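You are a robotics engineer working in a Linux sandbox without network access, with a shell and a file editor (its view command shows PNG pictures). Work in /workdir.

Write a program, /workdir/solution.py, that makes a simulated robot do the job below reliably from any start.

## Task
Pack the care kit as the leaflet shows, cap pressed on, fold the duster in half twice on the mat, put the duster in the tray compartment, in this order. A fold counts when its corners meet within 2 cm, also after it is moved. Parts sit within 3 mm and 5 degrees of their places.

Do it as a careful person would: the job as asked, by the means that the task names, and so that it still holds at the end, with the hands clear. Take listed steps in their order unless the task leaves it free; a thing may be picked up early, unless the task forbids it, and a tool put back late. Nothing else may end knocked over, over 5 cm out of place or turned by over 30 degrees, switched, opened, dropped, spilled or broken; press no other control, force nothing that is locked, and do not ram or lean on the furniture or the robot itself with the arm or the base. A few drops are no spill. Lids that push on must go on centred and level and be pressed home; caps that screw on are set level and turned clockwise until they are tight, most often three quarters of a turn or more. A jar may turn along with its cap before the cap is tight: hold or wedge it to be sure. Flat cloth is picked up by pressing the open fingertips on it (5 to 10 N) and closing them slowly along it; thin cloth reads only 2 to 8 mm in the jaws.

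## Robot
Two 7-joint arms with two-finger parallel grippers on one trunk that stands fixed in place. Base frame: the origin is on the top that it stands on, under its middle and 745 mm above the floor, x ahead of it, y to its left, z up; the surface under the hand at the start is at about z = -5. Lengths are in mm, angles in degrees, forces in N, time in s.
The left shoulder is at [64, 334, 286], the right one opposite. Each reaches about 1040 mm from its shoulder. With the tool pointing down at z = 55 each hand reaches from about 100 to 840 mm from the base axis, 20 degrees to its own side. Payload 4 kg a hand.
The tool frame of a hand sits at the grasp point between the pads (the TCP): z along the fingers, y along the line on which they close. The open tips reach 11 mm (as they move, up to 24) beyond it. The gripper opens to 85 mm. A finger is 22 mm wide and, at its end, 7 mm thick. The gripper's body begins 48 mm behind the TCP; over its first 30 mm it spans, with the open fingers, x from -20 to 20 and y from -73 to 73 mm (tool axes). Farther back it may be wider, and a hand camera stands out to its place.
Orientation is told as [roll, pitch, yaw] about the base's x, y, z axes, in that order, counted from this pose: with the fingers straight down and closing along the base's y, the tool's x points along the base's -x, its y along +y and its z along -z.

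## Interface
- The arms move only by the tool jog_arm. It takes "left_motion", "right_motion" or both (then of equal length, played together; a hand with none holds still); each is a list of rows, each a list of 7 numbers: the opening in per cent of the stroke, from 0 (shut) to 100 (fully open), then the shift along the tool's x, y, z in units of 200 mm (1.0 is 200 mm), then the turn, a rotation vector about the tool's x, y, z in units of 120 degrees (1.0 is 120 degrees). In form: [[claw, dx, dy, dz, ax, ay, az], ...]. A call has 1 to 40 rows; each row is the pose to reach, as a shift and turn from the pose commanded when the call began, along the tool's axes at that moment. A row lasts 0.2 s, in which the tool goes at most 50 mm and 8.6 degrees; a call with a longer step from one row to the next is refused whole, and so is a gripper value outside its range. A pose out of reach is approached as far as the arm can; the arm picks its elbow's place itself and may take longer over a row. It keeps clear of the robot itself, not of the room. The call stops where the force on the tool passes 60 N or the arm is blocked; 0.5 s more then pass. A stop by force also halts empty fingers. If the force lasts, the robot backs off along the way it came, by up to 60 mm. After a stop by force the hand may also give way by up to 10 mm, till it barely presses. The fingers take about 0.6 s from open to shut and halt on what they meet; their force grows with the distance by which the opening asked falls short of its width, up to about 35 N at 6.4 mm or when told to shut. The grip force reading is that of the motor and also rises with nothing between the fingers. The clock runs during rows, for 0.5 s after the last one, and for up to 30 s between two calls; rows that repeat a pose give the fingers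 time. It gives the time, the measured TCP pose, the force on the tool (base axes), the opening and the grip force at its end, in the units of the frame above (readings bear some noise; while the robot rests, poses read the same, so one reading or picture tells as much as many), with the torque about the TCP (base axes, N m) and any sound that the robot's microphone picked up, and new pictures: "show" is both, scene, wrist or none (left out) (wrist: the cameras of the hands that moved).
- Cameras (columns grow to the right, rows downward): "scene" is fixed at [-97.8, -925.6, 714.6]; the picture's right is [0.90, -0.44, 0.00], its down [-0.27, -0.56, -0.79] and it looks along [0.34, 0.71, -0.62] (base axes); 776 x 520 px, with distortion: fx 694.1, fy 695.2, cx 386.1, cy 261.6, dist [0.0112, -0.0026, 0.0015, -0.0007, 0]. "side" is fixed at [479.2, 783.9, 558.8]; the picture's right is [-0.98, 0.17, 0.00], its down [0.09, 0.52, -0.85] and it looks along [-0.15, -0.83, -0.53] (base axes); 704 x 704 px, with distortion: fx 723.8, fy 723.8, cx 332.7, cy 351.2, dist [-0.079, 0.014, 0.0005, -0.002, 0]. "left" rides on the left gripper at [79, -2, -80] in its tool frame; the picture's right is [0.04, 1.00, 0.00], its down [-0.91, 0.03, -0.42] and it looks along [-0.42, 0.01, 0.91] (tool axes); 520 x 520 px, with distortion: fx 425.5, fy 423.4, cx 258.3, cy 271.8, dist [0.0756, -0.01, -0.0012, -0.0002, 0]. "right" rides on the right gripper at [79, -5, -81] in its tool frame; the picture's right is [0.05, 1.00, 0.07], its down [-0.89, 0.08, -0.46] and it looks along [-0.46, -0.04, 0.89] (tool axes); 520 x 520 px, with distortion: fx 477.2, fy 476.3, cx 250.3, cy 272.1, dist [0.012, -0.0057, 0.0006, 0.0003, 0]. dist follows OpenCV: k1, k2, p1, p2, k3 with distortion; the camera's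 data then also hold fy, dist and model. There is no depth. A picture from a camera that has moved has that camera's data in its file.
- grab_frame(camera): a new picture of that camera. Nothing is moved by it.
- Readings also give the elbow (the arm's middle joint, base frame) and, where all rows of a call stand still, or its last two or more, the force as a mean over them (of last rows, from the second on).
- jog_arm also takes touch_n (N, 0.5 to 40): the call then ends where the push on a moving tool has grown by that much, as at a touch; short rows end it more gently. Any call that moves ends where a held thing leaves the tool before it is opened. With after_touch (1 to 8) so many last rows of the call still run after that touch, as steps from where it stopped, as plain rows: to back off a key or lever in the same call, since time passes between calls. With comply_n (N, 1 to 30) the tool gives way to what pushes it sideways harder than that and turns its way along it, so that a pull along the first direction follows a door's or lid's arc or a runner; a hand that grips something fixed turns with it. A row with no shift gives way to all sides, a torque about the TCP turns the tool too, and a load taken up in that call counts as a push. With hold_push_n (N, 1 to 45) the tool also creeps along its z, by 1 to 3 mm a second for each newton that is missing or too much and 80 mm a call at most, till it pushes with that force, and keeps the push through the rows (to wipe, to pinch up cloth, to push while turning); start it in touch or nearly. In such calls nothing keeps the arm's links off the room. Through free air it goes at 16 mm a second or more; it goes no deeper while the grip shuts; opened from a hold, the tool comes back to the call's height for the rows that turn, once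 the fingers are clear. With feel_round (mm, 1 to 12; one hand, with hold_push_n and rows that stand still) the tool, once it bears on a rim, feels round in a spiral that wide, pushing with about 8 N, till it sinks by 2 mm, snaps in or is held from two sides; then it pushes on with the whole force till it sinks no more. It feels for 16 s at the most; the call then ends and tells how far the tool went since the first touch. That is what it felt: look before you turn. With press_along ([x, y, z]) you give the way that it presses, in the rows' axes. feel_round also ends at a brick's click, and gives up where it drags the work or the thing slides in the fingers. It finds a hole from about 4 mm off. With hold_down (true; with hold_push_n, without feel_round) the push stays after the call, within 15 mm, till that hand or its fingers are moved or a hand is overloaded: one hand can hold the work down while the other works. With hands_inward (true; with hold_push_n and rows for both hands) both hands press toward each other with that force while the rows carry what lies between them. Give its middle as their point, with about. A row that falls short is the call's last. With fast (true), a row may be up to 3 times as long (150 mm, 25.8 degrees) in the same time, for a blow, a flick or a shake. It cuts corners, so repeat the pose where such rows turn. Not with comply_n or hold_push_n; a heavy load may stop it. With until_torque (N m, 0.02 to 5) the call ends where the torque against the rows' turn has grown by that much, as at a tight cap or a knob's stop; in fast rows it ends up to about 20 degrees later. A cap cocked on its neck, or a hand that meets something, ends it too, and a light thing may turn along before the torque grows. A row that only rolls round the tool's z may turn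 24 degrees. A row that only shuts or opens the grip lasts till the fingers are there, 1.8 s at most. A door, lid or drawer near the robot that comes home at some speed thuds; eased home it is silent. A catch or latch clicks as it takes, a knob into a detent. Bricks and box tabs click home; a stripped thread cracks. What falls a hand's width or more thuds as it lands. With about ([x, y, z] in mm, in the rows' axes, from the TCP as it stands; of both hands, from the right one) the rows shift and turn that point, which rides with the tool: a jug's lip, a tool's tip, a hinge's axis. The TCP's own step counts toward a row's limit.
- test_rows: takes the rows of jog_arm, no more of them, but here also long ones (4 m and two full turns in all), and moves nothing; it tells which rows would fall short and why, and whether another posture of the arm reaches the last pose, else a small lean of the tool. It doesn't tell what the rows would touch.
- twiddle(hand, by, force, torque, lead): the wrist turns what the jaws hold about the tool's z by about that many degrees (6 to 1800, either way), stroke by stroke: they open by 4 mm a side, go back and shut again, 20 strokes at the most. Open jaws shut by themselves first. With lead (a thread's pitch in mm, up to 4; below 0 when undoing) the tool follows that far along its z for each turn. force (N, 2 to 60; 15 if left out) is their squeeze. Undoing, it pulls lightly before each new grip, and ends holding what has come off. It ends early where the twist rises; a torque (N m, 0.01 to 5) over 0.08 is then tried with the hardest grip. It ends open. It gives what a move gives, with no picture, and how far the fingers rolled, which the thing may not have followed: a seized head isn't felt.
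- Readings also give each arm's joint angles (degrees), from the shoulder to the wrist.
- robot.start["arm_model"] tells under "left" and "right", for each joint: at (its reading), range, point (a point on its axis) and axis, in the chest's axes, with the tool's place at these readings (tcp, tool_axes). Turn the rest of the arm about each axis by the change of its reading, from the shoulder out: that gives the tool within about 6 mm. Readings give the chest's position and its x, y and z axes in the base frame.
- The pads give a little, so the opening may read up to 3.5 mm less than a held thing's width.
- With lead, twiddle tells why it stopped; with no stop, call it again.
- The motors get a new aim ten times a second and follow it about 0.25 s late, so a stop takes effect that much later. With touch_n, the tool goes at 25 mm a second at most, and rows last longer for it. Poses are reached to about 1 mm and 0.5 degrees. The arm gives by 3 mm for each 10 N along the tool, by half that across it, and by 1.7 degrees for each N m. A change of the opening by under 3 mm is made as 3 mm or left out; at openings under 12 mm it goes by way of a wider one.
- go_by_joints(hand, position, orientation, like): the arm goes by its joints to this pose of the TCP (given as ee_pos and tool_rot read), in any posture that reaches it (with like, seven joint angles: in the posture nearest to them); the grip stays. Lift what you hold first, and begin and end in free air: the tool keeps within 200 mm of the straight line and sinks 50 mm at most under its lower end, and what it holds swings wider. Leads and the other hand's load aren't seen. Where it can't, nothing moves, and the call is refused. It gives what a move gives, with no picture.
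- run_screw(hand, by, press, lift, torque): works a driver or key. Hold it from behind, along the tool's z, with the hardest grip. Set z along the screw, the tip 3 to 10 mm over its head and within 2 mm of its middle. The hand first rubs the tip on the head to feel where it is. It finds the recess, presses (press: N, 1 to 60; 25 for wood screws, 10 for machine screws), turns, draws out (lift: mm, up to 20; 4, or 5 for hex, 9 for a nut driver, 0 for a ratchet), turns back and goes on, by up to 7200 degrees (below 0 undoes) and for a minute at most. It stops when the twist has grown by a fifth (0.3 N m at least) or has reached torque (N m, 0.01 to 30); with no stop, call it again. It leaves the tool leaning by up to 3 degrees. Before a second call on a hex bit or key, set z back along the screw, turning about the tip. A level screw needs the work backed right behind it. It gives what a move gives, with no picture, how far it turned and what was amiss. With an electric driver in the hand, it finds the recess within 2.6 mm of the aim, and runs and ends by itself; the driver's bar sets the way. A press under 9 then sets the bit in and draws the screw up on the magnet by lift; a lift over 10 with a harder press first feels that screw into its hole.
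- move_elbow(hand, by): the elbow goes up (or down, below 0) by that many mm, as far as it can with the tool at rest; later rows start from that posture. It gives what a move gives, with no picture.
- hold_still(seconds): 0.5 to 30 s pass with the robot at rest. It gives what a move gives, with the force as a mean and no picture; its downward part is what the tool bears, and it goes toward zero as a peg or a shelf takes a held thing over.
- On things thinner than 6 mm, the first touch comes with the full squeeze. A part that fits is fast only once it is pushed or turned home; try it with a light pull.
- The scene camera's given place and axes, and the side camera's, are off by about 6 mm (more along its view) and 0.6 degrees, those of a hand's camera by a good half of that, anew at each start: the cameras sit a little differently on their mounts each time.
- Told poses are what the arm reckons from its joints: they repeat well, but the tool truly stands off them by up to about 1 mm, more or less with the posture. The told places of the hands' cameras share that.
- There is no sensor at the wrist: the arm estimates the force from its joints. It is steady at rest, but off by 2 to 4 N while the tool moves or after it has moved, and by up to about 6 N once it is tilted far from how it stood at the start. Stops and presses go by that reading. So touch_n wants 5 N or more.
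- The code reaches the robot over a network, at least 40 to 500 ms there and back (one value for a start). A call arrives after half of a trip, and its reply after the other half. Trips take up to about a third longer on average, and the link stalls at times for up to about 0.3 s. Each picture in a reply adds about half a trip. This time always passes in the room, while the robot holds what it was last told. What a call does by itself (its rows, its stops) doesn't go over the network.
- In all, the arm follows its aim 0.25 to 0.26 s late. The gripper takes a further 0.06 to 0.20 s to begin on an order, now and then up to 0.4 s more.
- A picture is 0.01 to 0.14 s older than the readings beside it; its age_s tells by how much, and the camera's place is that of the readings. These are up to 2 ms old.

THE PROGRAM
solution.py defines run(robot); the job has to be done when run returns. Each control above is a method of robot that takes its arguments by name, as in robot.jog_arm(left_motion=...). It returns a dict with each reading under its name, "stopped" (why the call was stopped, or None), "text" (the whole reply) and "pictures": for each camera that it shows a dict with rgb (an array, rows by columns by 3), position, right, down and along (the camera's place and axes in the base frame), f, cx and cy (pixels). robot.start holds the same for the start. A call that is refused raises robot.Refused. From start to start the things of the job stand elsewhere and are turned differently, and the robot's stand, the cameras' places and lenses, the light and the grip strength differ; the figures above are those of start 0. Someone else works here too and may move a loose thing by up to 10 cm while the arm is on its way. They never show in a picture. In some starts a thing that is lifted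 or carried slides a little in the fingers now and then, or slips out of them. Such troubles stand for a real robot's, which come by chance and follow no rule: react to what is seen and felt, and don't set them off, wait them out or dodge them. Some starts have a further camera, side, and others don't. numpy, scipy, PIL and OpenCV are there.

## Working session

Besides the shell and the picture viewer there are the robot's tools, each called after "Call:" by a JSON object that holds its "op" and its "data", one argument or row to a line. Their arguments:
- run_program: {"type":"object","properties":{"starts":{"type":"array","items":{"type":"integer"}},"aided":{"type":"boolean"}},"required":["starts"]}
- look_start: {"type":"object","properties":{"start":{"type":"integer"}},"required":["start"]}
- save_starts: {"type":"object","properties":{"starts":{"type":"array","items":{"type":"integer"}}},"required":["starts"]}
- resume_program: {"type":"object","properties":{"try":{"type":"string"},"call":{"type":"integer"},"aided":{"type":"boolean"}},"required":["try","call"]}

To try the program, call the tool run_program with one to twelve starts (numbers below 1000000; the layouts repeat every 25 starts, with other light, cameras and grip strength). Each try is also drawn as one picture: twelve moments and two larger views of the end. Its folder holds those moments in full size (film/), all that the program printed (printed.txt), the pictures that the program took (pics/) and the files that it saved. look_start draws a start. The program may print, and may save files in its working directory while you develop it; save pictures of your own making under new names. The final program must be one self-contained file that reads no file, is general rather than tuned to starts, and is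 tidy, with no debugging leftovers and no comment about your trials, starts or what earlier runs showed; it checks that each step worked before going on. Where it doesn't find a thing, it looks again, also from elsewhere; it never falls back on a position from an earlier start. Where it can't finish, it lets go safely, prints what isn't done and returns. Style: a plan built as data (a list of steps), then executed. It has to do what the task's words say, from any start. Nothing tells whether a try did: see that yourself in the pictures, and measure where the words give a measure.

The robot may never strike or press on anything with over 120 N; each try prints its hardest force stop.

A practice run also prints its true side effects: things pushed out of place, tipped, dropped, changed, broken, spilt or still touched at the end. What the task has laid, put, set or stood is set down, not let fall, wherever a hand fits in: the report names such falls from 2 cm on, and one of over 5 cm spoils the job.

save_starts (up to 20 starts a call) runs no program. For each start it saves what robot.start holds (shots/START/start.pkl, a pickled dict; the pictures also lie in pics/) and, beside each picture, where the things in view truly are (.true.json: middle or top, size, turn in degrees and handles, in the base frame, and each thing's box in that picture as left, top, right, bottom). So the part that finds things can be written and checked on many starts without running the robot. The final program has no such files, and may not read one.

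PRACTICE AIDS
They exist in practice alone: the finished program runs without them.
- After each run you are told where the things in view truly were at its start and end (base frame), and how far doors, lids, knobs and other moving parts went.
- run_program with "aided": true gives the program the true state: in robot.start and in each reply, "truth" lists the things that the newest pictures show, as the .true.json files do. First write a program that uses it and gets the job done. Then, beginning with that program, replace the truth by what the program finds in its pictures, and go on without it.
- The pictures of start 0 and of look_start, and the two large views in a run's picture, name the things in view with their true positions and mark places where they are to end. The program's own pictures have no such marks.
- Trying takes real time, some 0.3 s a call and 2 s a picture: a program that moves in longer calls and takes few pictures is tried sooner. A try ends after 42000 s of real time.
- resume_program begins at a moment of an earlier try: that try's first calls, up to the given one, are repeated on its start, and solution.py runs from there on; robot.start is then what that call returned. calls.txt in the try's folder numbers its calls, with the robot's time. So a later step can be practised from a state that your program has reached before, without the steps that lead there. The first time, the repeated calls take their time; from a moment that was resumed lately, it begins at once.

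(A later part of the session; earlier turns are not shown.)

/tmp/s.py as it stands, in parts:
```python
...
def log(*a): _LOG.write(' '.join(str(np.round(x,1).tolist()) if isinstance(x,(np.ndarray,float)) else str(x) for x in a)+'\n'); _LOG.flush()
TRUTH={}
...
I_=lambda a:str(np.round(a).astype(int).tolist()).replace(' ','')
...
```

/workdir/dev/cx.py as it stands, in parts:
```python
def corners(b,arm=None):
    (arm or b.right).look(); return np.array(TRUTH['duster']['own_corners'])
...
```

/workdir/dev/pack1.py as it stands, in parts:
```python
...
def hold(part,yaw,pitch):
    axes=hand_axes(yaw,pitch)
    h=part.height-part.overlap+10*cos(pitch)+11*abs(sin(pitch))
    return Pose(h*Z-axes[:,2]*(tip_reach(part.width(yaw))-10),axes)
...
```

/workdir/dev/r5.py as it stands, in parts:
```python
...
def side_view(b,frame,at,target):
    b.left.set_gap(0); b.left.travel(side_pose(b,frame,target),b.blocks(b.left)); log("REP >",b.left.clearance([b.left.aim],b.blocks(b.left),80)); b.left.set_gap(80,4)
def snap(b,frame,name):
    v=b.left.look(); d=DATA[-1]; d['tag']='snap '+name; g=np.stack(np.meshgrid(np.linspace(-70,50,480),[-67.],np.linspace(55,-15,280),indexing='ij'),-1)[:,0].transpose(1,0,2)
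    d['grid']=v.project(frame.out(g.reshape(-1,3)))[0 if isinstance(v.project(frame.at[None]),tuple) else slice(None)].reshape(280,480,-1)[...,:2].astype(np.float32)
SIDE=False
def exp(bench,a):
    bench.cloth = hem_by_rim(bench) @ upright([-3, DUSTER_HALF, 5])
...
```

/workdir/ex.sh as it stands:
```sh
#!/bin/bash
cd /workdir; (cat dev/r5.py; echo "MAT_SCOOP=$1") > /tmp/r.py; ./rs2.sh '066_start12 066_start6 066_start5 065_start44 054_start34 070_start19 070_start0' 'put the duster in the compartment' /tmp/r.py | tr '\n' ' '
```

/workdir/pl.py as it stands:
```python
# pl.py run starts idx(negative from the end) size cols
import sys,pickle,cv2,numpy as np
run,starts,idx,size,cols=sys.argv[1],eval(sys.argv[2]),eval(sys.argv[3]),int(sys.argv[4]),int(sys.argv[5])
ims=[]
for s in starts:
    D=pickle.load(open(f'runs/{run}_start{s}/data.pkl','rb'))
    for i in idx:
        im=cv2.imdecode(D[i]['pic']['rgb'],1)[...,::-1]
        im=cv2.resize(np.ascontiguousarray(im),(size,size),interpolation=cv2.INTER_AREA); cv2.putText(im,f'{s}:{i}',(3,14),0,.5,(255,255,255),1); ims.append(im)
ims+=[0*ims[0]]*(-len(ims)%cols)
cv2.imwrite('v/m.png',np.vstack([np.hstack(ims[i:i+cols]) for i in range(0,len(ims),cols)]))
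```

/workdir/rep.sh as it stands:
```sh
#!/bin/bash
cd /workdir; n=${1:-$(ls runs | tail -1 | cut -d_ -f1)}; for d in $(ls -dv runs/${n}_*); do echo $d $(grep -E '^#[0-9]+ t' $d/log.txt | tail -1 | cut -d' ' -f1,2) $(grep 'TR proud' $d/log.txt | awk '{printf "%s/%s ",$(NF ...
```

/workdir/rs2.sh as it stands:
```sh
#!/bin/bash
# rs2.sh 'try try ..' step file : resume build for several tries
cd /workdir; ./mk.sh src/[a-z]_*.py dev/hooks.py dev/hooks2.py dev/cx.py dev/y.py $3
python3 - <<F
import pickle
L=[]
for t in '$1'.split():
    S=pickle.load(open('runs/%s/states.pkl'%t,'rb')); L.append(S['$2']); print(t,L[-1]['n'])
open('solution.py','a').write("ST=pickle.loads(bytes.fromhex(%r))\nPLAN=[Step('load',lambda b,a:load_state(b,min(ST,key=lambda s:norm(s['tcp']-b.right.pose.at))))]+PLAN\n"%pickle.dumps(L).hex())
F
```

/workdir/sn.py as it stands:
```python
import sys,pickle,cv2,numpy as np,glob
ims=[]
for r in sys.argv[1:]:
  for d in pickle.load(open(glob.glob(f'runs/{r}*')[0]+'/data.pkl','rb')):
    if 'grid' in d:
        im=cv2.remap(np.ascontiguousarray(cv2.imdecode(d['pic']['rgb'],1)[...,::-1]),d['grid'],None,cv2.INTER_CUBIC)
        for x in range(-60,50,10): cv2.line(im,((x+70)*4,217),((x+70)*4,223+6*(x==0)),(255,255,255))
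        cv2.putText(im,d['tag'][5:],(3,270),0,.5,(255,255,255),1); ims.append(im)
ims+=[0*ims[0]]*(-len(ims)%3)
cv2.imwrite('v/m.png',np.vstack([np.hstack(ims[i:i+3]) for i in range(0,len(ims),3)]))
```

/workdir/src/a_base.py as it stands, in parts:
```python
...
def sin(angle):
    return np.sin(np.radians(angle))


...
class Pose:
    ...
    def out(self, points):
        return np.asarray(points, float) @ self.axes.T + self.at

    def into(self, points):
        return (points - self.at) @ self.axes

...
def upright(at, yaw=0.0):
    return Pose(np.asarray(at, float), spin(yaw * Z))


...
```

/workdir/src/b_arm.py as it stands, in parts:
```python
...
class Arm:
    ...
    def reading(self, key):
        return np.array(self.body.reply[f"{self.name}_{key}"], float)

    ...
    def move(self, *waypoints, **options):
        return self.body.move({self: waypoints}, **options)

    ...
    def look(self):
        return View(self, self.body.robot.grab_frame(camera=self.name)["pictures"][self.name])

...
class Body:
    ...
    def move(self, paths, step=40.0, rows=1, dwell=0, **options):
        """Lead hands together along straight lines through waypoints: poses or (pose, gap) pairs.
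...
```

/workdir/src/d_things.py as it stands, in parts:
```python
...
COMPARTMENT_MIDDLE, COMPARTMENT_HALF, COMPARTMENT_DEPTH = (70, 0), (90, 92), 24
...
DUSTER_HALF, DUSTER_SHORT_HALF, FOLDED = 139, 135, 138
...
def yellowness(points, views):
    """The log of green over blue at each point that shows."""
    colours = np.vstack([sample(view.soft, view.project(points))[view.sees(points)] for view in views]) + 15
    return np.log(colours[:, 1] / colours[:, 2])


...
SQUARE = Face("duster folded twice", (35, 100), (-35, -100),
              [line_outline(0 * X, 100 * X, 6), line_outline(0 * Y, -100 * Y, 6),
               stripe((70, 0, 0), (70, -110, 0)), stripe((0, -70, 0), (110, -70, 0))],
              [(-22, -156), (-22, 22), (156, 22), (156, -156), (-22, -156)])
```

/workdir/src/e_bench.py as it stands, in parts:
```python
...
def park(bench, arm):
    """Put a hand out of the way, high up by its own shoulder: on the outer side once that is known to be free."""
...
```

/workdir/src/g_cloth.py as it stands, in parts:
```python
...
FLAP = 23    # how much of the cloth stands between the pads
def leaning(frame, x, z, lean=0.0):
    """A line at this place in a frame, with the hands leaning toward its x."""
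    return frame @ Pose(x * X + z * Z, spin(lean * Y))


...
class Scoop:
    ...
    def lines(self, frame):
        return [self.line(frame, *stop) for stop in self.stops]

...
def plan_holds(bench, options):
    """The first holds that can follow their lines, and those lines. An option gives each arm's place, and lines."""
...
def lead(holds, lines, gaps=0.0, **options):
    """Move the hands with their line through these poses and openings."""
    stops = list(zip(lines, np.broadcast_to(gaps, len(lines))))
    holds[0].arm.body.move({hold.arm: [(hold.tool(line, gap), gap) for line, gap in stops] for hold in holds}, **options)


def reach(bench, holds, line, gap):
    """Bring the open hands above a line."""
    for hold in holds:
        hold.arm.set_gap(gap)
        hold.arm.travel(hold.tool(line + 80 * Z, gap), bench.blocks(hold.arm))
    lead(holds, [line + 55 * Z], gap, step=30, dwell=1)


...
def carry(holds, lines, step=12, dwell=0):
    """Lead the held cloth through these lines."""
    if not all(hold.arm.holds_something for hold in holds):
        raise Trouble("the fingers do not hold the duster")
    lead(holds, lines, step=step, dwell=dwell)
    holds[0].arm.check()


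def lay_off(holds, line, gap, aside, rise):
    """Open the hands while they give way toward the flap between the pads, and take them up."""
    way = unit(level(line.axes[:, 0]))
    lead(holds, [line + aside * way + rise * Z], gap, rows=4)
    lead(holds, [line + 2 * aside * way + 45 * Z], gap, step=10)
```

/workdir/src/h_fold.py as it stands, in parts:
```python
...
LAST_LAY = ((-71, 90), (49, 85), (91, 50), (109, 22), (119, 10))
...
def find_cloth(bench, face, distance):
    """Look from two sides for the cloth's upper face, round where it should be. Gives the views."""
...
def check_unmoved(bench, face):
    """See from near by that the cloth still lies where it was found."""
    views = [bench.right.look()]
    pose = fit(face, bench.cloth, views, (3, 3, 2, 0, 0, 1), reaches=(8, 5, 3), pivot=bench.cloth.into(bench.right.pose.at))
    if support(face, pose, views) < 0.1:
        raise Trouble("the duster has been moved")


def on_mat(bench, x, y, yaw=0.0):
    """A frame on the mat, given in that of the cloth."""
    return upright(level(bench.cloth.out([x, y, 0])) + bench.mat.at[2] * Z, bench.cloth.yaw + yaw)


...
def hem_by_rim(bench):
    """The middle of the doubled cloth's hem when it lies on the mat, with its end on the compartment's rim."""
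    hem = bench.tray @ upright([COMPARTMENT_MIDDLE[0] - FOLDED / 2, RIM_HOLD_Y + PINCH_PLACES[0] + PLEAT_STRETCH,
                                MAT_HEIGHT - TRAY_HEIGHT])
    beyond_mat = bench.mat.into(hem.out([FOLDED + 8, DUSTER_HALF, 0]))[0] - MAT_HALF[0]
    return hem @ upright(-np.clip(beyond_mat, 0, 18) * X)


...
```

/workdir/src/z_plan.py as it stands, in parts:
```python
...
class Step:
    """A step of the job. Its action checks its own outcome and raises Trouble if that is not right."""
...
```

View /workdir/v/m.png

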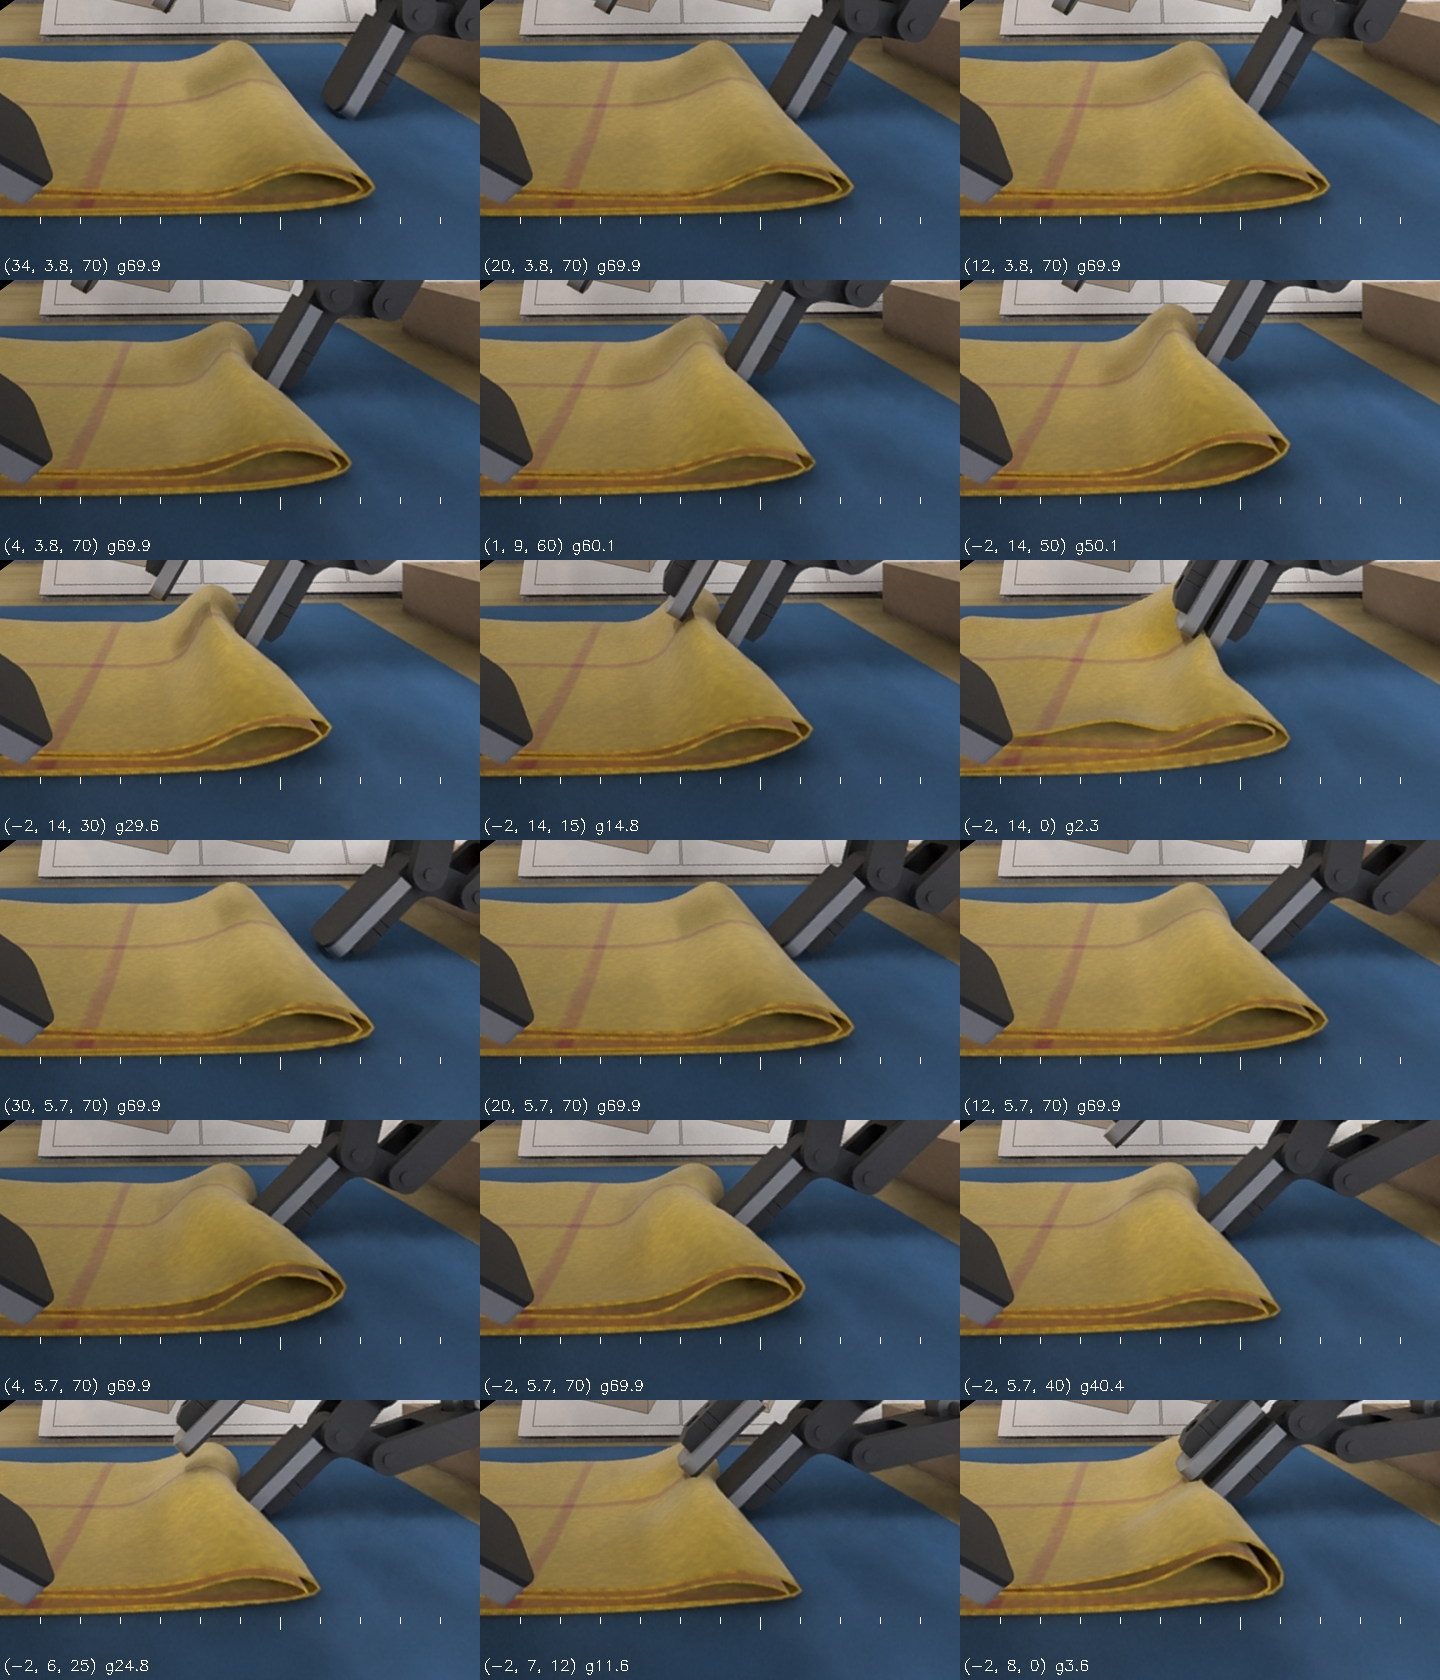

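```bash
cd /workdir; grep -n 'def room' -A14 src/e_bench.py; grep -n 'def park' -A14 src/*.py; cat > dev/r8.py <<'F'
def sline(frame,x,y,z,lean,gap): return leaning(frame,x,z,lean)@upright([-gap/2,y,0])
def show(b,name,crease):
    C=corners(b); log('REP >',name,I_(crease.into(C)[:,:2]),'top',round(TRUTH['duster']['top_z']-b.mat.at[2]),'gap',b.right.gap,'F',b.right.reading('force'),b.left.reading('force'))
    b.left.look()
def exp(bench,a):
    bench.cloth = hem_by_rim(bench) @ upright([-3, DUSTER_HALF, 5])
    v=find_cloth(bench,SQUARE,330); bench.cloth_tone=np.median(yellowness(bench.cloth.out(SQUARE.spots), v))
    crease = on_mat(bench, FOLDED / 2, FLAP - DUSTER_HALF, -90)
    end = bench.tray @ upright([COMPARTMENT_MIDDLE[0], FOLDED / 2, -COMPARTMENT_DEPTH], -90)
    way = [leaning(crease, -20, 70)] + [leaning(end, x, z, max(0, x / 8)) for x, z in LAST_LAY]
    (hold,), lines = plan_holds(bench, [({bench.right: 0}, [sline(crease,*s) for P in PARTS for s in P] + way)])
    (pin,), (pl,_) = plan_holds(bench, [({bench.left: 0}, [leaning(crease,PINX,4,l)]*2) for l in (-25,-20,-15,-10)])
    reach(bench,[hold],lines[0],PARTS[0][0][4]); check_unmoved(bench,SQUARE)
    reach(bench,[pin],pl,0); lead([pin],[pl+4*Z],step=15,dwell=1)
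    bench.left.move(bench.left.aim,dwell=6,hold_push_n=6,hold_down=True)
    for P in PARTS:
        lead([hold],[sline(crease,*s) for s in P],[s[4] for s in P],step=STEP,dwell=2); show(bench,str(np.round(P[-1],1).tolist()),crease)
    lead([pin],[pl+60*Z],step=15); park(bench,bench.left); show(bench,'off',crease)
    carry([hold], way)
    lay_off([hold], way[-1], 24, (24 - hold.arm.gap) / 3, 3)
    bench.cloth = end @ upright([0, -FOLDED / 2, 5], 90); find_cloth(bench,SQUARE,330)
def saw(x0,x1,l0,l1,n,amp=12,gap=50): return [(x,amp*(-1)**k*(k<n-1),7*sin(l)+.2,l,gap) for k,(x,l) in enumerate(np.linspace((x0,l0),(x1,l1),n+1)[1:])]
def shut(x,z,l,g=50,n=8): return [(x,0,z,l,q) for q in np.linspace(g,0,n+1)[1:]]
PLAN=[Step('exp',exp,(),1)]
PINX=-65; STEP=13
F
cat > ex8.sh <<'F'
#!/bin/bash
cd /workdir; (cat dev/r8.py; echo "$1") > /tmp/r.py; ./rs2.sh '066_start12 066_start6 066_start5 070_start19 070_start0 078_start53 078_start54 078_start66 078_start58' 'put the duster in the compartment' /tmp/r.py | tr '\n' ' '
F
chmod +x ex8.sh; ./ex8.sh 'PARTS=[[(38,0,10,20,50),(32,0,2.6,20,50),(22,0,2.6,20,50)],saw(22,12,20,25,6),saw(12,4,25,45,6),saw(4,-8,45,45,8),shut(-8,6,45)]'
```

```text
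49:    def room(self):
50-        """The robot's trunk, the leaning leaflet and all that is behind it."""
51-        blocks = self.body.blocks(self.table)
52-        if self.leaflet is not None:
53-            blocks += [Block(self.leaflet, (LEAFLET_DEPTH, -2e3, -500), (2e3, 2e3, 2e3))]
54-            blocks += [Block(self.leaflet, (LEAFLET_RISE[0] * step / 8, -LEAFLET_HALF, -40),
55-                             (LEAFLET_DEPTH, LEAFLET_HALF, LEAFLET_RISE[2] * (step + 1) / 8)) for step in range(8)]
56-        return blocks
57-
58-    def blocks(self, arm, *without):
59-        """All that an arm has to keep clear of. While a part is missing, it may stand anywhere."""
60-        other = self.left if arm is self.right else self.right
61-        unknown = [Block(upright(self.table * Z), (-2e3, -2e3, 0), (2e3, 2e3, 95))] if self.searching else []
62-        return self.ground() + self.parts(*without) + self.room() + other.blocks() + unknown
63-
src/e_bench.py:260:def park(bench, arm):
src/e_bench.py-261-    """Put a hand out of the way, high up by its own shoulder: on the outer side once that is known to be free."""
src/e_bench.py-262-    blocks = bench.blocks(arm)
src/e_bench.py-263-    for azimuth in np.sign(arm.shoulder[1]) * np.array([-20] if bench.leaflet is None else [70, 110, 30, -20]):
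src/e_bench.py-264-        pose = Pose(arm.shoulder + spin(azimuth * Z) @ X * 150 + 165 * Z, hand_axes(azimuth + 180))
src/e_bench.py-265-        if arm.clearance([pose], blocks) > 45:
src/e_bench.py-266-            break
src/e_bench.py-267-    arm.travel(pose, blocks)
src/e_bench.py-268-
src/e_bench.py-269-
066_start12 76 066_start6 74 066_start5 74 070_start19 77 070_start0 77 078_start53 428 078_start54 487 078_start66 456 078_start58 549 
```

Call:
{"op": "resume_program", "data": {
  "try": "066_start12",
  "call": 76,
  "aided": true
}}

```text
start 12: the program ran to its end; ended at 287 s after 52 calls; force stops 0; side effects: none; picture: runs/079_start12/film.png
truly, at the start (base frame, mm): small wax tin middle [677.0, -493.0, 12.0], turned -166.0 degrees; cork block middle [428.0, -532.0, 15.0], turned -44.0 degrees; oil bottle middle [730.0, -245.0, 40.0], turned -137.0 degrees; wax brush middle [602.0, -433.0, 47.0], turned -43.0 degrees; beech wax stick middle [670.0, -360.0, 32.0], turned -43.0 degrees; walnut wax stick middle [636.0, -396.0, 32.0], turned -43.0 degrees; white wax stick middle [568.0, -470.0, 32.0], turned -43.0 degrees; bottle cap middle [778.0, -207.0, 7.0], turned -150.0 degrees; duster middle [266.0, -37.0, 2.0], its own corners [[75.0, -70.0, 2.0], [293.0, -229.0, 2.0], [458.0, -6.0, 2.0], [239.0, 155.0, 2.0]], 99% lying open; mat top [248.0, -6.0, 1.0], turned -43.0 degrees; tray compartment top [532.0, -177.0, 4.0], turned -41.0 degrees; leaflet middle [598.0, 72.0, 131.0], turned -43.0 degrees; wooden tray middle [485.0, -230.0, 13.0], turned -41.0 degrees
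truly, at the end (base frame, mm): small wax tin middle [677.0, -493.0, 12.0], turned -166.0 degrees; cork block middle [428.0, -532.0, 15.0], turned -44.0 degrees; oil bottle middle [730.0, -245.0, 40.0], turned -137.0 degrees; wax brush middle [602.0, -433.0, 47.0], turned -43.0 degrees; beech wax stick middle [670.0, -360.0, 32.0], turned -43.0 degrees; walnut wax stick middle [636.0, -396.0, 32.0], turned -43.0 degrees; white wax stick middle [568.0, -470.0, 32.0], turned -43.0 degrees; bottle cap middle [778.0, -207.0, 7.0], turned -150.0 degrees; duster middle [536.0, -189.0, 7.0], its own corners [[441.0, -183.0, 6.0], [448.0, -176.0, 7.0], [454.0, -194.0, 7.0], [441.0, -185.0, 5.0]], 27% lying open; mat top [248.0, -6.0, 1.0], turned -43.0 degrees; tray compartment top [532.0, -177.0, 4.0], turned -41.0 degrees; wooden tray middle [485.0, -230.0, 13.0], turned -41.0 degrees; leaflet middle [598.0, 72.0, 131.0], turned -43.0 degrees
```

```bash
cd /workdir; ./rep.sh; python3 pl.py 079 '(12,)' '(-14,-12,-10,-8,-6,-4,-13,-11,-9,-7,-5,-1)' 300 6
```

```text
runs/079_start12 #51 t286.6
> twice 7 [[-1,2],[4,-2],[3,-4],[-1,-2]] d [-1,0] s0.64 y1.09/-0.28
> [22.0, 0.0, 2.6, 20.0, 50.0] [[-118,-70],[-114,-65],[-111,-65],[-114,-70]] top 14 gap 50.1 F [0.2, -0.7, 0.2] [-0.8, 3.6, 5.4]
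> [12.0, 0.0, 3.2, 25.0, 50.0] [[-118,-70],[-114,-65],[-111,-65],[-114,-70]] top 15 gap 50.1 F [0.7, 1.5, 0.1] [-0.9, 3.6, 5.4]
> [4.0, 0.0, 5.1, 45.0, 50.0] [[-118,-70],[-114,-65],[-110,-66],[-114,-70]] top 22 gap 50.1 F [1.2, 0.3, 0.2] [-1.0, 3.7, 5.5]
> [-8.0, 0.0, 5.1, 45.0, 50.0] [[-118,-70],[-116,-64],[-111,-65],[-113,-71]] top 27 gap 50.1 F [1.2, 1.3, 0.0] [-1.0, 3.7, 5.5]
> [-8.0, 0.0, 6.0, 45.0, 0.0] [[-117,-69],[-116,-63],[-110,-64],[-113,-71]] top 29 gap 10.0 F [-3.0, 4.2, 5.0] [-0.3, 2.4, 5.9]
> off [[-117,-69],[-117,-62],[-109,-63],[-113,-71]] top 29 gap 10.0 F [-2.6, 2.9, 5.1] [2.6, 1.7, -0.1]
> twice 19 [[0,1],[9,2],[2,-16],[-2,0]] d [5,-5] s0.64 y1.10/0.23
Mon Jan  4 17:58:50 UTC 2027
```

View /workdir/v/m.png

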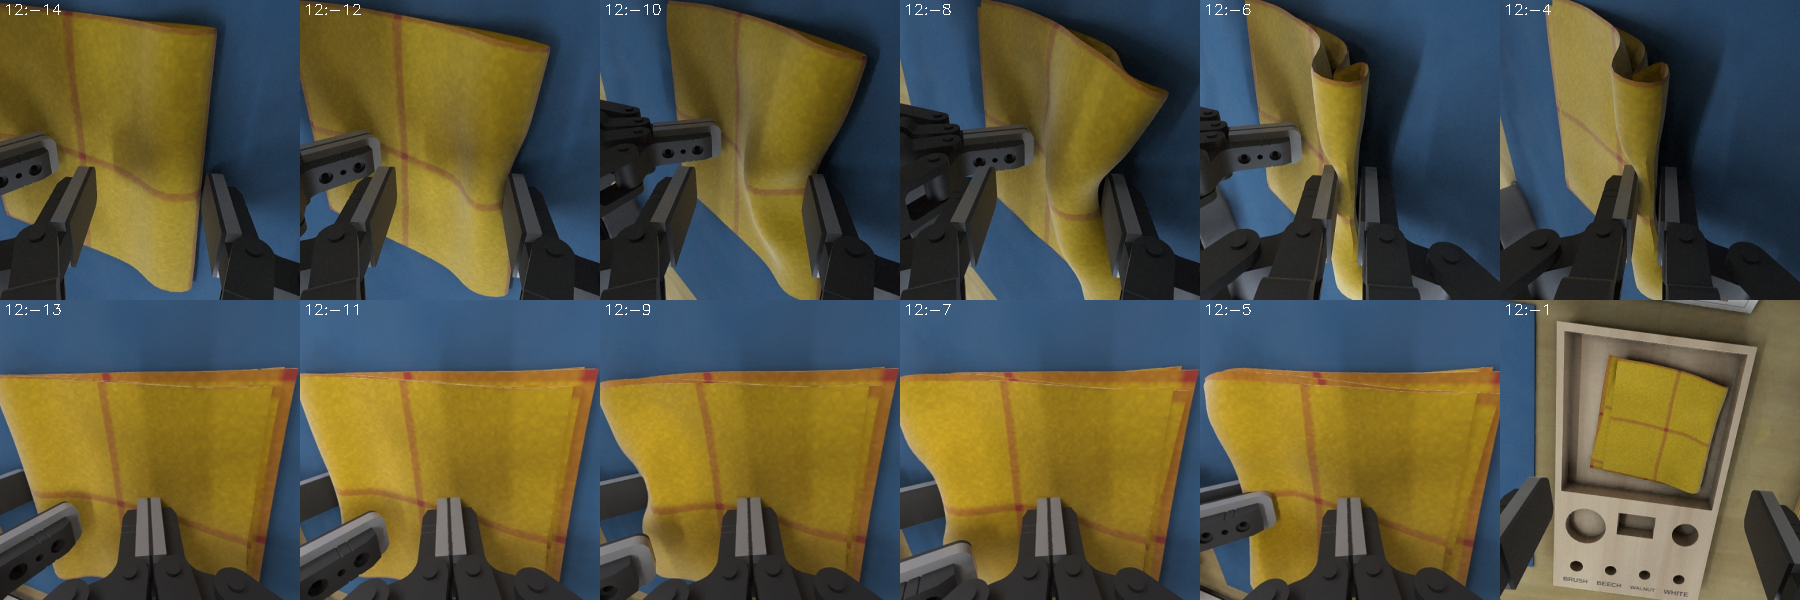

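```bash
cd /workdir; python3 - <<'F'
s=open('dev/r8.py').read(); r5=open('dev/r5.py').read()
s=r5[:r5.index('SIDE=False')]+s
s=s.replace("    b.left.look()\n","    snap(b,crease,name) if SIDE else b.left.look()\n")
s=s.replace("""    reach(bench,[pin],pl,0); lead([pin],[pl+4*Z],step=15,dwell=1)
    bench.left.move(bench.left.aim,dwell=6,hold_push_n=6,hold_down=True)
""","""    if SIDE: side_view(bench,crease,0,(0,-67,12))
    elif PINX:
        reach(bench,[pin],pl,0); lead([pin],[pl+4*Z],step=15,dwell=1)
        bench.left.move(bench.left.aim,dwell=6,hold_push_n=6,hold_down=True)
""").replace("    lead([pin],[pl+60*Z],step=15); park(bench,bench.left); show(bench,'off',crease)\n    carry([hold], way)","""    if PINX and not SIDE: lead([pin],[pl+60*Z],step=15); park(bench,bench.left)
    if SIDE: lead([hold],[leaning(crease,0,30,20)],step=8); show(bench,'up',crease)
    carry([hold], way[:1]); show(bench,'hang',crease)
    carry([hold], way[1:])""")
open('dev/r8.py','w').write(s+'SIDE=False\n')
F
./ex8.sh 'SIDE=True; STEP=8; PARTS=[[(38,0,10,20,50),(32,0,2.6,20,50),(22,0,2.6,20,50)],saw(22,16,20,25,4,20),saw(16,12,25,35,4,20),saw(12,8,35,45,4,20),saw(8,4,45,45,4,20),saw(4,-2,45,45,6,20),saw(-2,-8,45,45,6,20),shut(-8,6,45)[:5],shut(-8,6,45)[5:]]' >/dev/null
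```

```text
(no output)
```

Call:
{"op": "resume_program", "data": {
  "try": "066_start12",
  "call": 76,
  "aided": true
}}

```text
start 12: the program ran to its end; ended at 282 s after 49 calls; force stops 0; side effects: none; picture: runs/080_start12/film.png
truly, at the start (base frame, mm): small wax tin middle [677.0, -493.0, 12.0], turned -166.0 degrees; cork block middle [428.0, -532.0, 15.0], turned -44.0 degrees; oil bottle middle [730.0, -245.0, 40.0], turned -137.0 degrees; wax brush middle [602.0, -433.0, 47.0], turned -43.0 degrees; beech wax stick middle [670.0, -360.0, 32.0], turned -43.0 degrees; walnut wax stick middle [636.0, -396.0, 32.0], turned -43.0 degrees; white wax stick middle [568.0, -470.0, 32.0], turned -43.0 degrees; bottle cap middle [778.0, -207.0, 7.0], turned -150.0 degrees; duster middle [266.0, -37.0, 2.0], its own corners [[75.0, -70.0, 2.0], [293.0, -229.0, 2.0], [458.0, -6.0, 2.0], [239.0, 155.0, 2.0]], 99% lying open; mat top [248.0, -6.0, 1.0], turned -43.0 degrees; tray compartment top [532.0, -177.0, 4.0], turned -41.0 degrees; leaflet middle [598.0, 72.0, 131.0], turned -43.0 degrees; wooden tray middle [485.0, -230.0, 13.0], turned -41.0 degrees
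truly, at the end (base frame, mm): small wax tin middle [677.0, -493.0, 12.0], turned -166.0 degrees; cork block middle [428.0, -532.0, 15.0], turned -44.0 degrees; oil bottle middle [730.0, -245.0, 40.0], turned -137.0 degrees; wax brush middle [602.0, -433.0, 47.0], turned -43.0 degrees; beech wax stick middle [670.0, -360.0, 32.0], turned -43.0 degrees; walnut wax stick middle [636.0, -396.0, 32.0], turned -43.0 degrees; white wax stick middle [568.0, -470.0, 32.0], turned -43.0 degrees; bottle cap middle [778.0, -207.0, 7.0], turned -150.0 degrees; duster middle [305.0, -1.0, 3.0], its own corners [[210.0, 8.0, 2.0], [213.0, 8.0, 3.0], [216.0, 0.0, 4.0], [220.0, -3.0, 2.0]], 26% lying open; mat top [248.0, -6.0, 1.0], turned -43.0 degrees; tray compartment top [532.0, -177.0, 4.0], turned -41.0 degrees; leaflet middle [598.0, 72.0, 131.0], turned -43.0 degrees; wooden tray middle [485.0, -230.0, 13.0], turned -41.0 degrees
```

```bash
cd /workdir; ./rep.sh "" 110; python3 sn.py 080
```

```text
runs/080_start12 #49 t281.8
> twice 7 [[-1,2],[4,-2],[3,-4],[-1,-3]] d [-1,0] s0.67 y1.09/-0.28
> side -25 -190 70 0 140
> 9.6
> [22.0, 0.0, 2.6, 20.0, 50.0] [[-118,-70],[-114,-65],[-112,-66],[-113,-70]] top 13 gap 50.1 F [-0.1, -0.6
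> [16.0, 0.0, 3.2, 25.0, 50.0] [[-120,-69],[-117,-65],[-115,-65],[-113,-70]] top 14 gap 50.1 F [1.0, 0.8, 
> [12.0, 0.0, 4.2, 35.0, 50.0] [[-123,-69],[-119,-64],[-116,-66],[-114,-71]] top 15 gap 50.1 F [1.5, 1.0, 
> [8.0, 0.0, 5.1, 45.0, 50.0] [[-125,-69],[-122,-66],[-118,-68],[-119,-70]] top 16 gap 50.1 F [-0.4, 2.4, 
> [4.0, 0.0, 5.1, 45.0, 50.0] [[-130,-71],[-127,-66],[-122,-69],[-122,-70]] top 15 gap 50.1 F [1.7, 1.3, 1
> [-2.0, 0.0, 5.1, 45.0, 50.0] [[-136,-71],[-133,-69],[-128,-71],[-125,-71]] top 16 gap 50.1 F [0.4, 1.6, 
> [-8.0, 0.0, 5.1, 45.0, 50.0] [[-142,-73],[-139,-70],[-132,-74],[-128,-73]] top 15 gap 50.1 F [1.0, 1.0, 
> [-8.0, 0.0, 6.0, 45.0, 18.8] [[-142,-72],[-140,-70],[-133,-74],[-128,-73]] top 13 gap 19.2 F [-1.3, 1.5,
> [-8.0, 0.0, 6.0, 45.0, 0.0] [[-142,-72],[-140,-70],[-133,-74],[-128,-73]] top 13 gap 0.0 F [-0.5, 1.4, 2
> up [[-142,-72],[-140,-70],[-133,-73],[-128,-73]] top 13 gap 0.0 F [0.4, -0.3, 0.1] [0.3, 0.4, 1.6]
!! exp: the fingers do not hold the duster
!! Not done: exp
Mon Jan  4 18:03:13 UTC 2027
```

View /workdir/v/m.png

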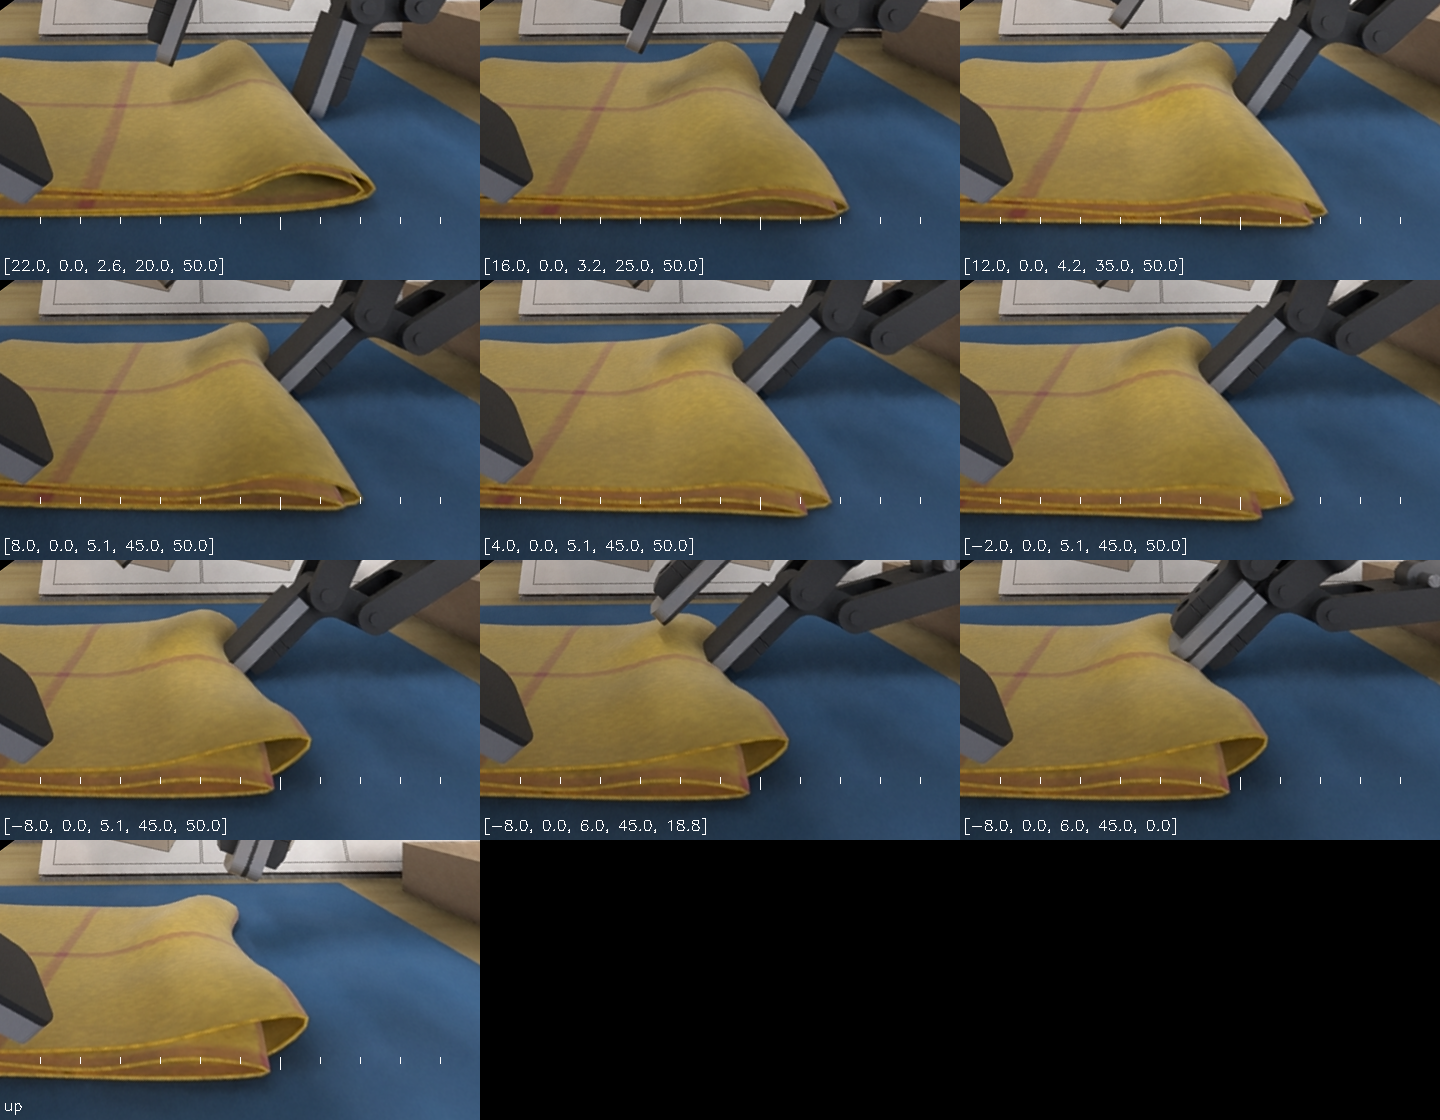

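```bash
cd /workdir; cat >> dev/r8.py <<'F'
def sweep(xu,g0,g1,zl=-.5,zu=2.0): return [(xu+g,0,zl,np.degrees(np.arcsin((zu-zl)/max(g,25))),g) for g in np.arange(g0,g1-.1,-4.)]
F
./ex8.sh 'SIDE=True; STEP=8; PARTS=[[(30,0,15,2,80),(30,0,5,2,80)]+sweep(-50,80,80)]+[sweep(-50,a,a-8) for a in (76,64,52,40,28)]+[sweep(-50,16,16,3,5.5)+sweep(-46,0,0,3,5.5)]]' >/dev/null
```

```text
Traceback (most recent call last):
  File "/workdir/lint.py", line 2, in <module>
    src=open('/workdir/solution.py').read(); top=compile(src,'s','exec')
                                                 ~~~~~~~^^^^^^^^^^^^^^^^
  File "s", line 1942
    SIDE=True; STEP=8; PARTS=[[(30,0,15,2,80),(30,0,5,2,80)]+sweep(-50,80,80)]+[sweep(-50,a,a-8) for a in (76,64,52,40,28)]+[sweep(-50,16,16,3,5.5)+sweep(-46,0,0,3,5.5)]]
                                                                                                                                                                         ^
SyntaxError: unmatched ']'
```

Call:
{"op": "resume_program", "data": {
  "try": "066_start12",
  "call": 76,
  "aided": true
}}

```text
start 12: the program crashed; ended at 180 s after 0 calls; force stops 0; side effects: none; picture: runs/081_start12/film.png
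truly, at the start (base frame, mm): small wax tin middle [677.0, -493.0, 12.0], turned -166.0 degrees; cork block middle [428.0, -532.0, 15.0], turned -44.0 degrees; oil bottle middle [730.0, -245.0, 40.0], turned -137.0 degrees; wax brush middle [602.0, -433.0, 47.0], turned -43.0 degrees; beech wax stick middle [670.0, -360.0, 32.0], turned -43.0 degrees; walnut wax stick middle [636.0, -396.0, 32.0], turned -43.0 degrees; white wax stick middle [568.0, -470.0, 32.0], turned -43.0 degrees; bottle cap middle [778.0, -207.0, 7.0], turned -150.0 degrees; duster middle [266.0, -37.0, 2.0], its own corners [[75.0, -70.0, 2.0], [293.0, -229.0, 2.0], [458.0, -6.0, 2.0], [239.0, 155.0, 2.0]], 99% lying open; mat top [248.0, -6.0, 1.0], turned -43.0 degrees; tray compartment top [532.0, -177.0, 4.0], turned -41.0 degrees; leaflet middle [598.0, 72.0, 131.0], turned -43.0 degrees; wooden tray middle [485.0, -230.0, 13.0], turned -41.0 degrees
truly, at the end (base frame, mm): small wax tin middle [677.0, -493.0, 12.0], turned -166.0 degrees; cork block middle [428.0, -532.0, 15.0], turned -44.0 degrees; oil bottle middle [730.0, -245.0, 40.0], turned -137.0 degrees; wax brush middle [602.0, -433.0, 47.0], turned -43.0 degrees; beech wax stick middle [670.0, -360.0, 32.0], turned -43.0 degrees; walnut wax stick middle [636.0, -396.0, 32.0], turned -43.0 degrees; white wax stick middle [568.0, -470.0, 32.0], turned -43.0 degrees; bottle cap middle [778.0, -207.0, 7.0], turned -150.0 degrees; duster middle [324.0, -8.0, 3.0], its own corners [[229.0, -8.0, 3.0], [235.0, -7.0, 4.0], [236.0, -9.0, 5.0], [232.0, -11.0, 2.0]], 27% lying open; mat top [248.0, -6.0, 1.0], turned -43.0 degrees; tray compartment top [532.0, -177.0, 4.0], turned -41.0 degrees; leaflet middle [598.0, 72.0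, 131.0], turned -43.0 degrees; wooden tray middle [485.0, -230.0, 13.0], turned -41.0 degrees
Traceback (most recent call last):
  File "solution.py", line 1942
    SIDE=True; STEP=8; PARTS=[[(30,0,15,2,80),(30,0,5,2,80)]+sweep(-50,80,80)]+[sweep(-50,a,a-8) for a in (76,64,52,40,28)]+[sweep(-50,16,16,3,5.5)+sweep(-46,0,0,3,5.5)]]
                                                                                                                                                                         ^
SyntaxError: unmatched ']'
```

```bash
cd /workdir; ./rep.sh "" 130; python3 sn.py 081
```

```text
runs/081_start12
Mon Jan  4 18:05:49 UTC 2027grep: runs/081_start12/log.txt: No such file or directory
grep: runs/081_start12/log.txt: No such file or directory
grep: runs/081_start12/log.txt: No such file or directory
grep: runs/081_start12/log.txt: No such file or directory
Traceback (most recent call last):
  File "/workdir/sn.py", line 4, in <module>
    for d in pickle.load(open(glob.glob(f'runs/{r}*')[0]+'/data.pkl','rb')):
                         ~~~~^^^^^^^^^^^^^^^^^^^^^^^^^^^^^^^^^^^^^^^^^^^^^
FileNotFoundError: [Errno 2] No such file or directory: 'runs/081_start12/data.pkl'
```

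View /workdir/v/m.png

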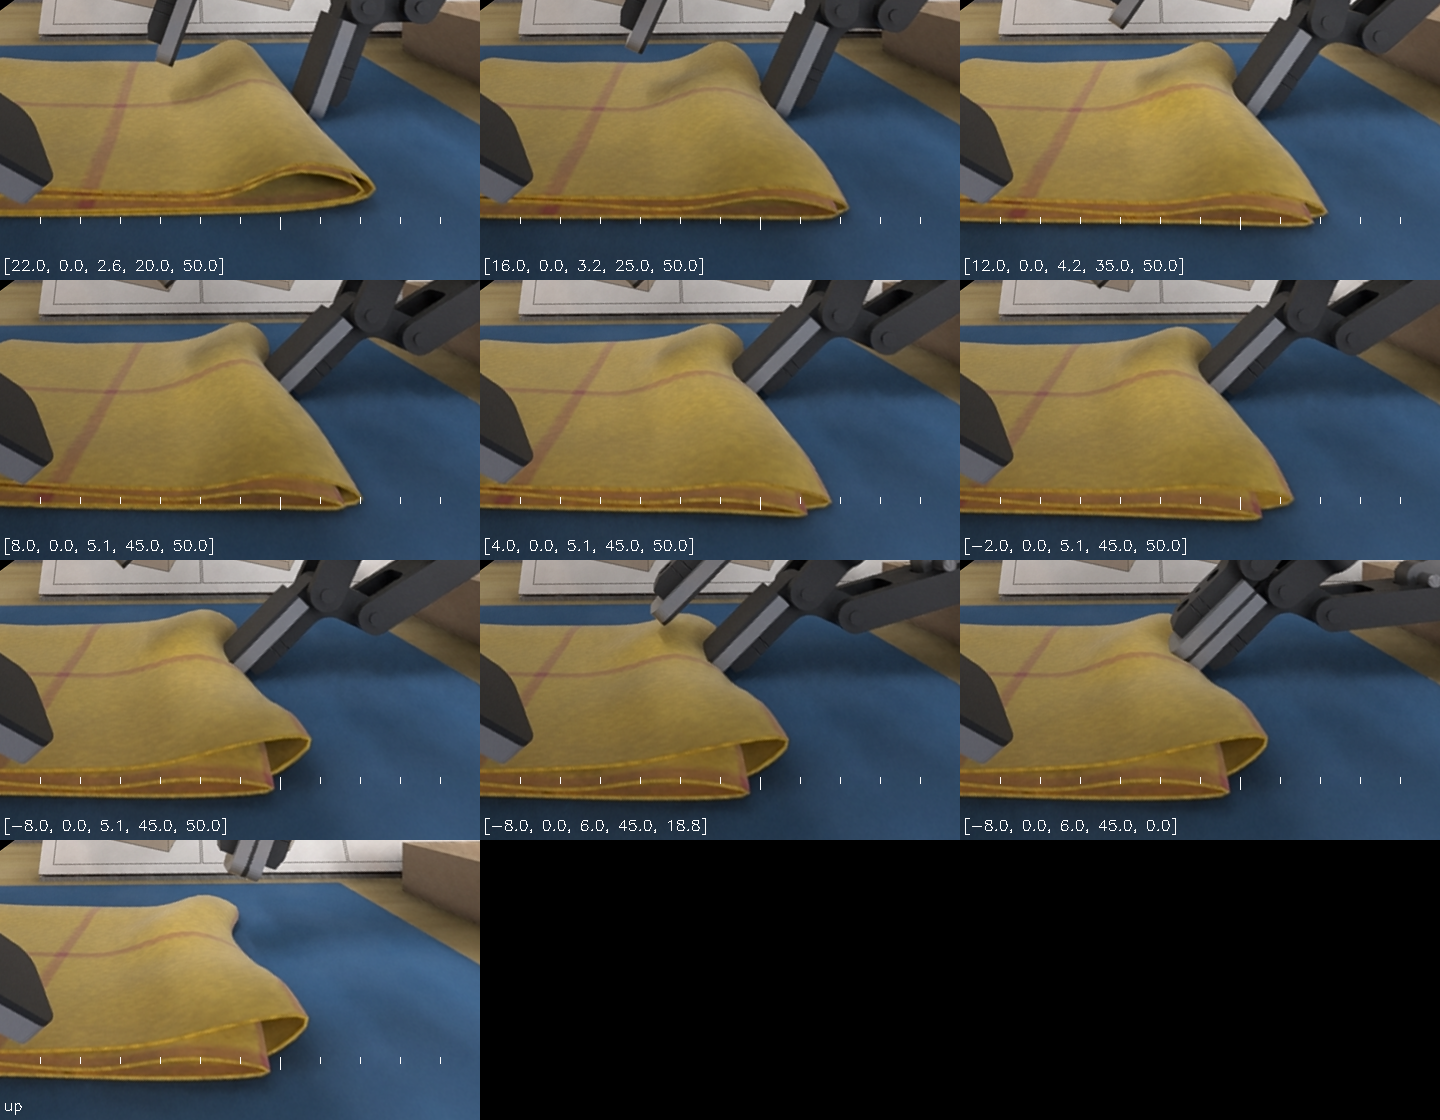

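```bash
cd /workdir; ./ex8.sh 'SIDE=True; STEP=8; PARTS=[[(30,0,15,2,80),(30,0,5,2,80)]+sweep(-50,80,80)]+[sweep(-50,a,a-8) for a in (76,64,52,40,28)]+[sweep(-50,16,16,3,5.5)+sweep(-46,0,0,3,5.5)]' >/dev/null
```

```text
(no output)
```

Call:
{"op": "resume_program", "data": {
  "try": "066_start12",
  "call": 76,
  "aided": true
}}

```text
start 12: the program ran to its end; ended at 307 s after 59 calls; force stops 0; side effects: none; picture: runs/082_start12/film.png
truly, at the start (base frame, mm): small wax tin middle [677.0, -493.0, 12.0], turned -166.0 degrees; cork block middle [428.0, -532.0, 15.0], turned -44.0 degrees; oil bottle middle [730.0, -245.0, 40.0], turned -137.0 degrees; wax brush middle [602.0, -433.0, 47.0], turned -43.0 degrees; beech wax stick middle [670.0, -360.0, 32.0], turned -43.0 degrees; walnut wax stick middle [636.0, -396.0, 32.0], turned -43.0 degrees; white wax stick middle [568.0, -470.0, 32.0], turned -43.0 degrees; bottle cap middle [778.0, -207.0, 7.0], turned -150.0 degrees; duster middle [266.0, -37.0, 2.0], its own corners [[75.0, -70.0, 2.0], [293.0, -229.0, 2.0], [458.0, -6.0, 2.0], [239.0, 155.0, 2.0]], 99% lying open; mat top [248.0, -6.0, 1.0], turned -43.0 degrees; tray compartment top [532.0, -177.0, 4.0], turned -41.0 degrees; leaflet middle [598.0, 72.0, 131.0], turned -43.0 degrees; wooden tray middle [485.0, -230.0, 13.0], turned -41.0 degrees
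truly, at the end (base frame, mm): small wax tin middle [677.0, -493.0, 12.0], turned -166.0 degrees; cork block middle [428.0, -532.0, 15.0], turned -44.0 degrees; oil bottle middle [730.0, -245.0, 40.0], turned -137.0 degrees; wax brush middle [602.0, -433.0, 47.0], turned -43.0 degrees; beech wax stick middle [670.0, -360.0, 32.0], turned -43.0 degrees; walnut wax stick middle [636.0, -396.0, 32.0], turned -43.0 degrees; white wax stick middle [568.0, -470.0, 32.0], turned -43.0 degrees; bottle cap middle [778.0, -207.0, 7.0], turned -150.0 degrees; duster middle [548.0, -199.0, 9.0], its own corners [[450.0, -203.0, 6.0], [462.0, -201.0, 7.0], [472.0, -222.0, 7.0], [450.0, -197.0, 5.0]], 26% lying open; mat top [248.0, -6.0, 1.0], turned -43.0 degrees; tray compartment top [532.0, -177.0, 4.0], turned -41.0 degrees; wooden tray middle [485.0, -230.0, 13.0], turned -41.0 degrees; leaflet middle [598.0, 72.0, 131.0], turned -43.0 degrees
```

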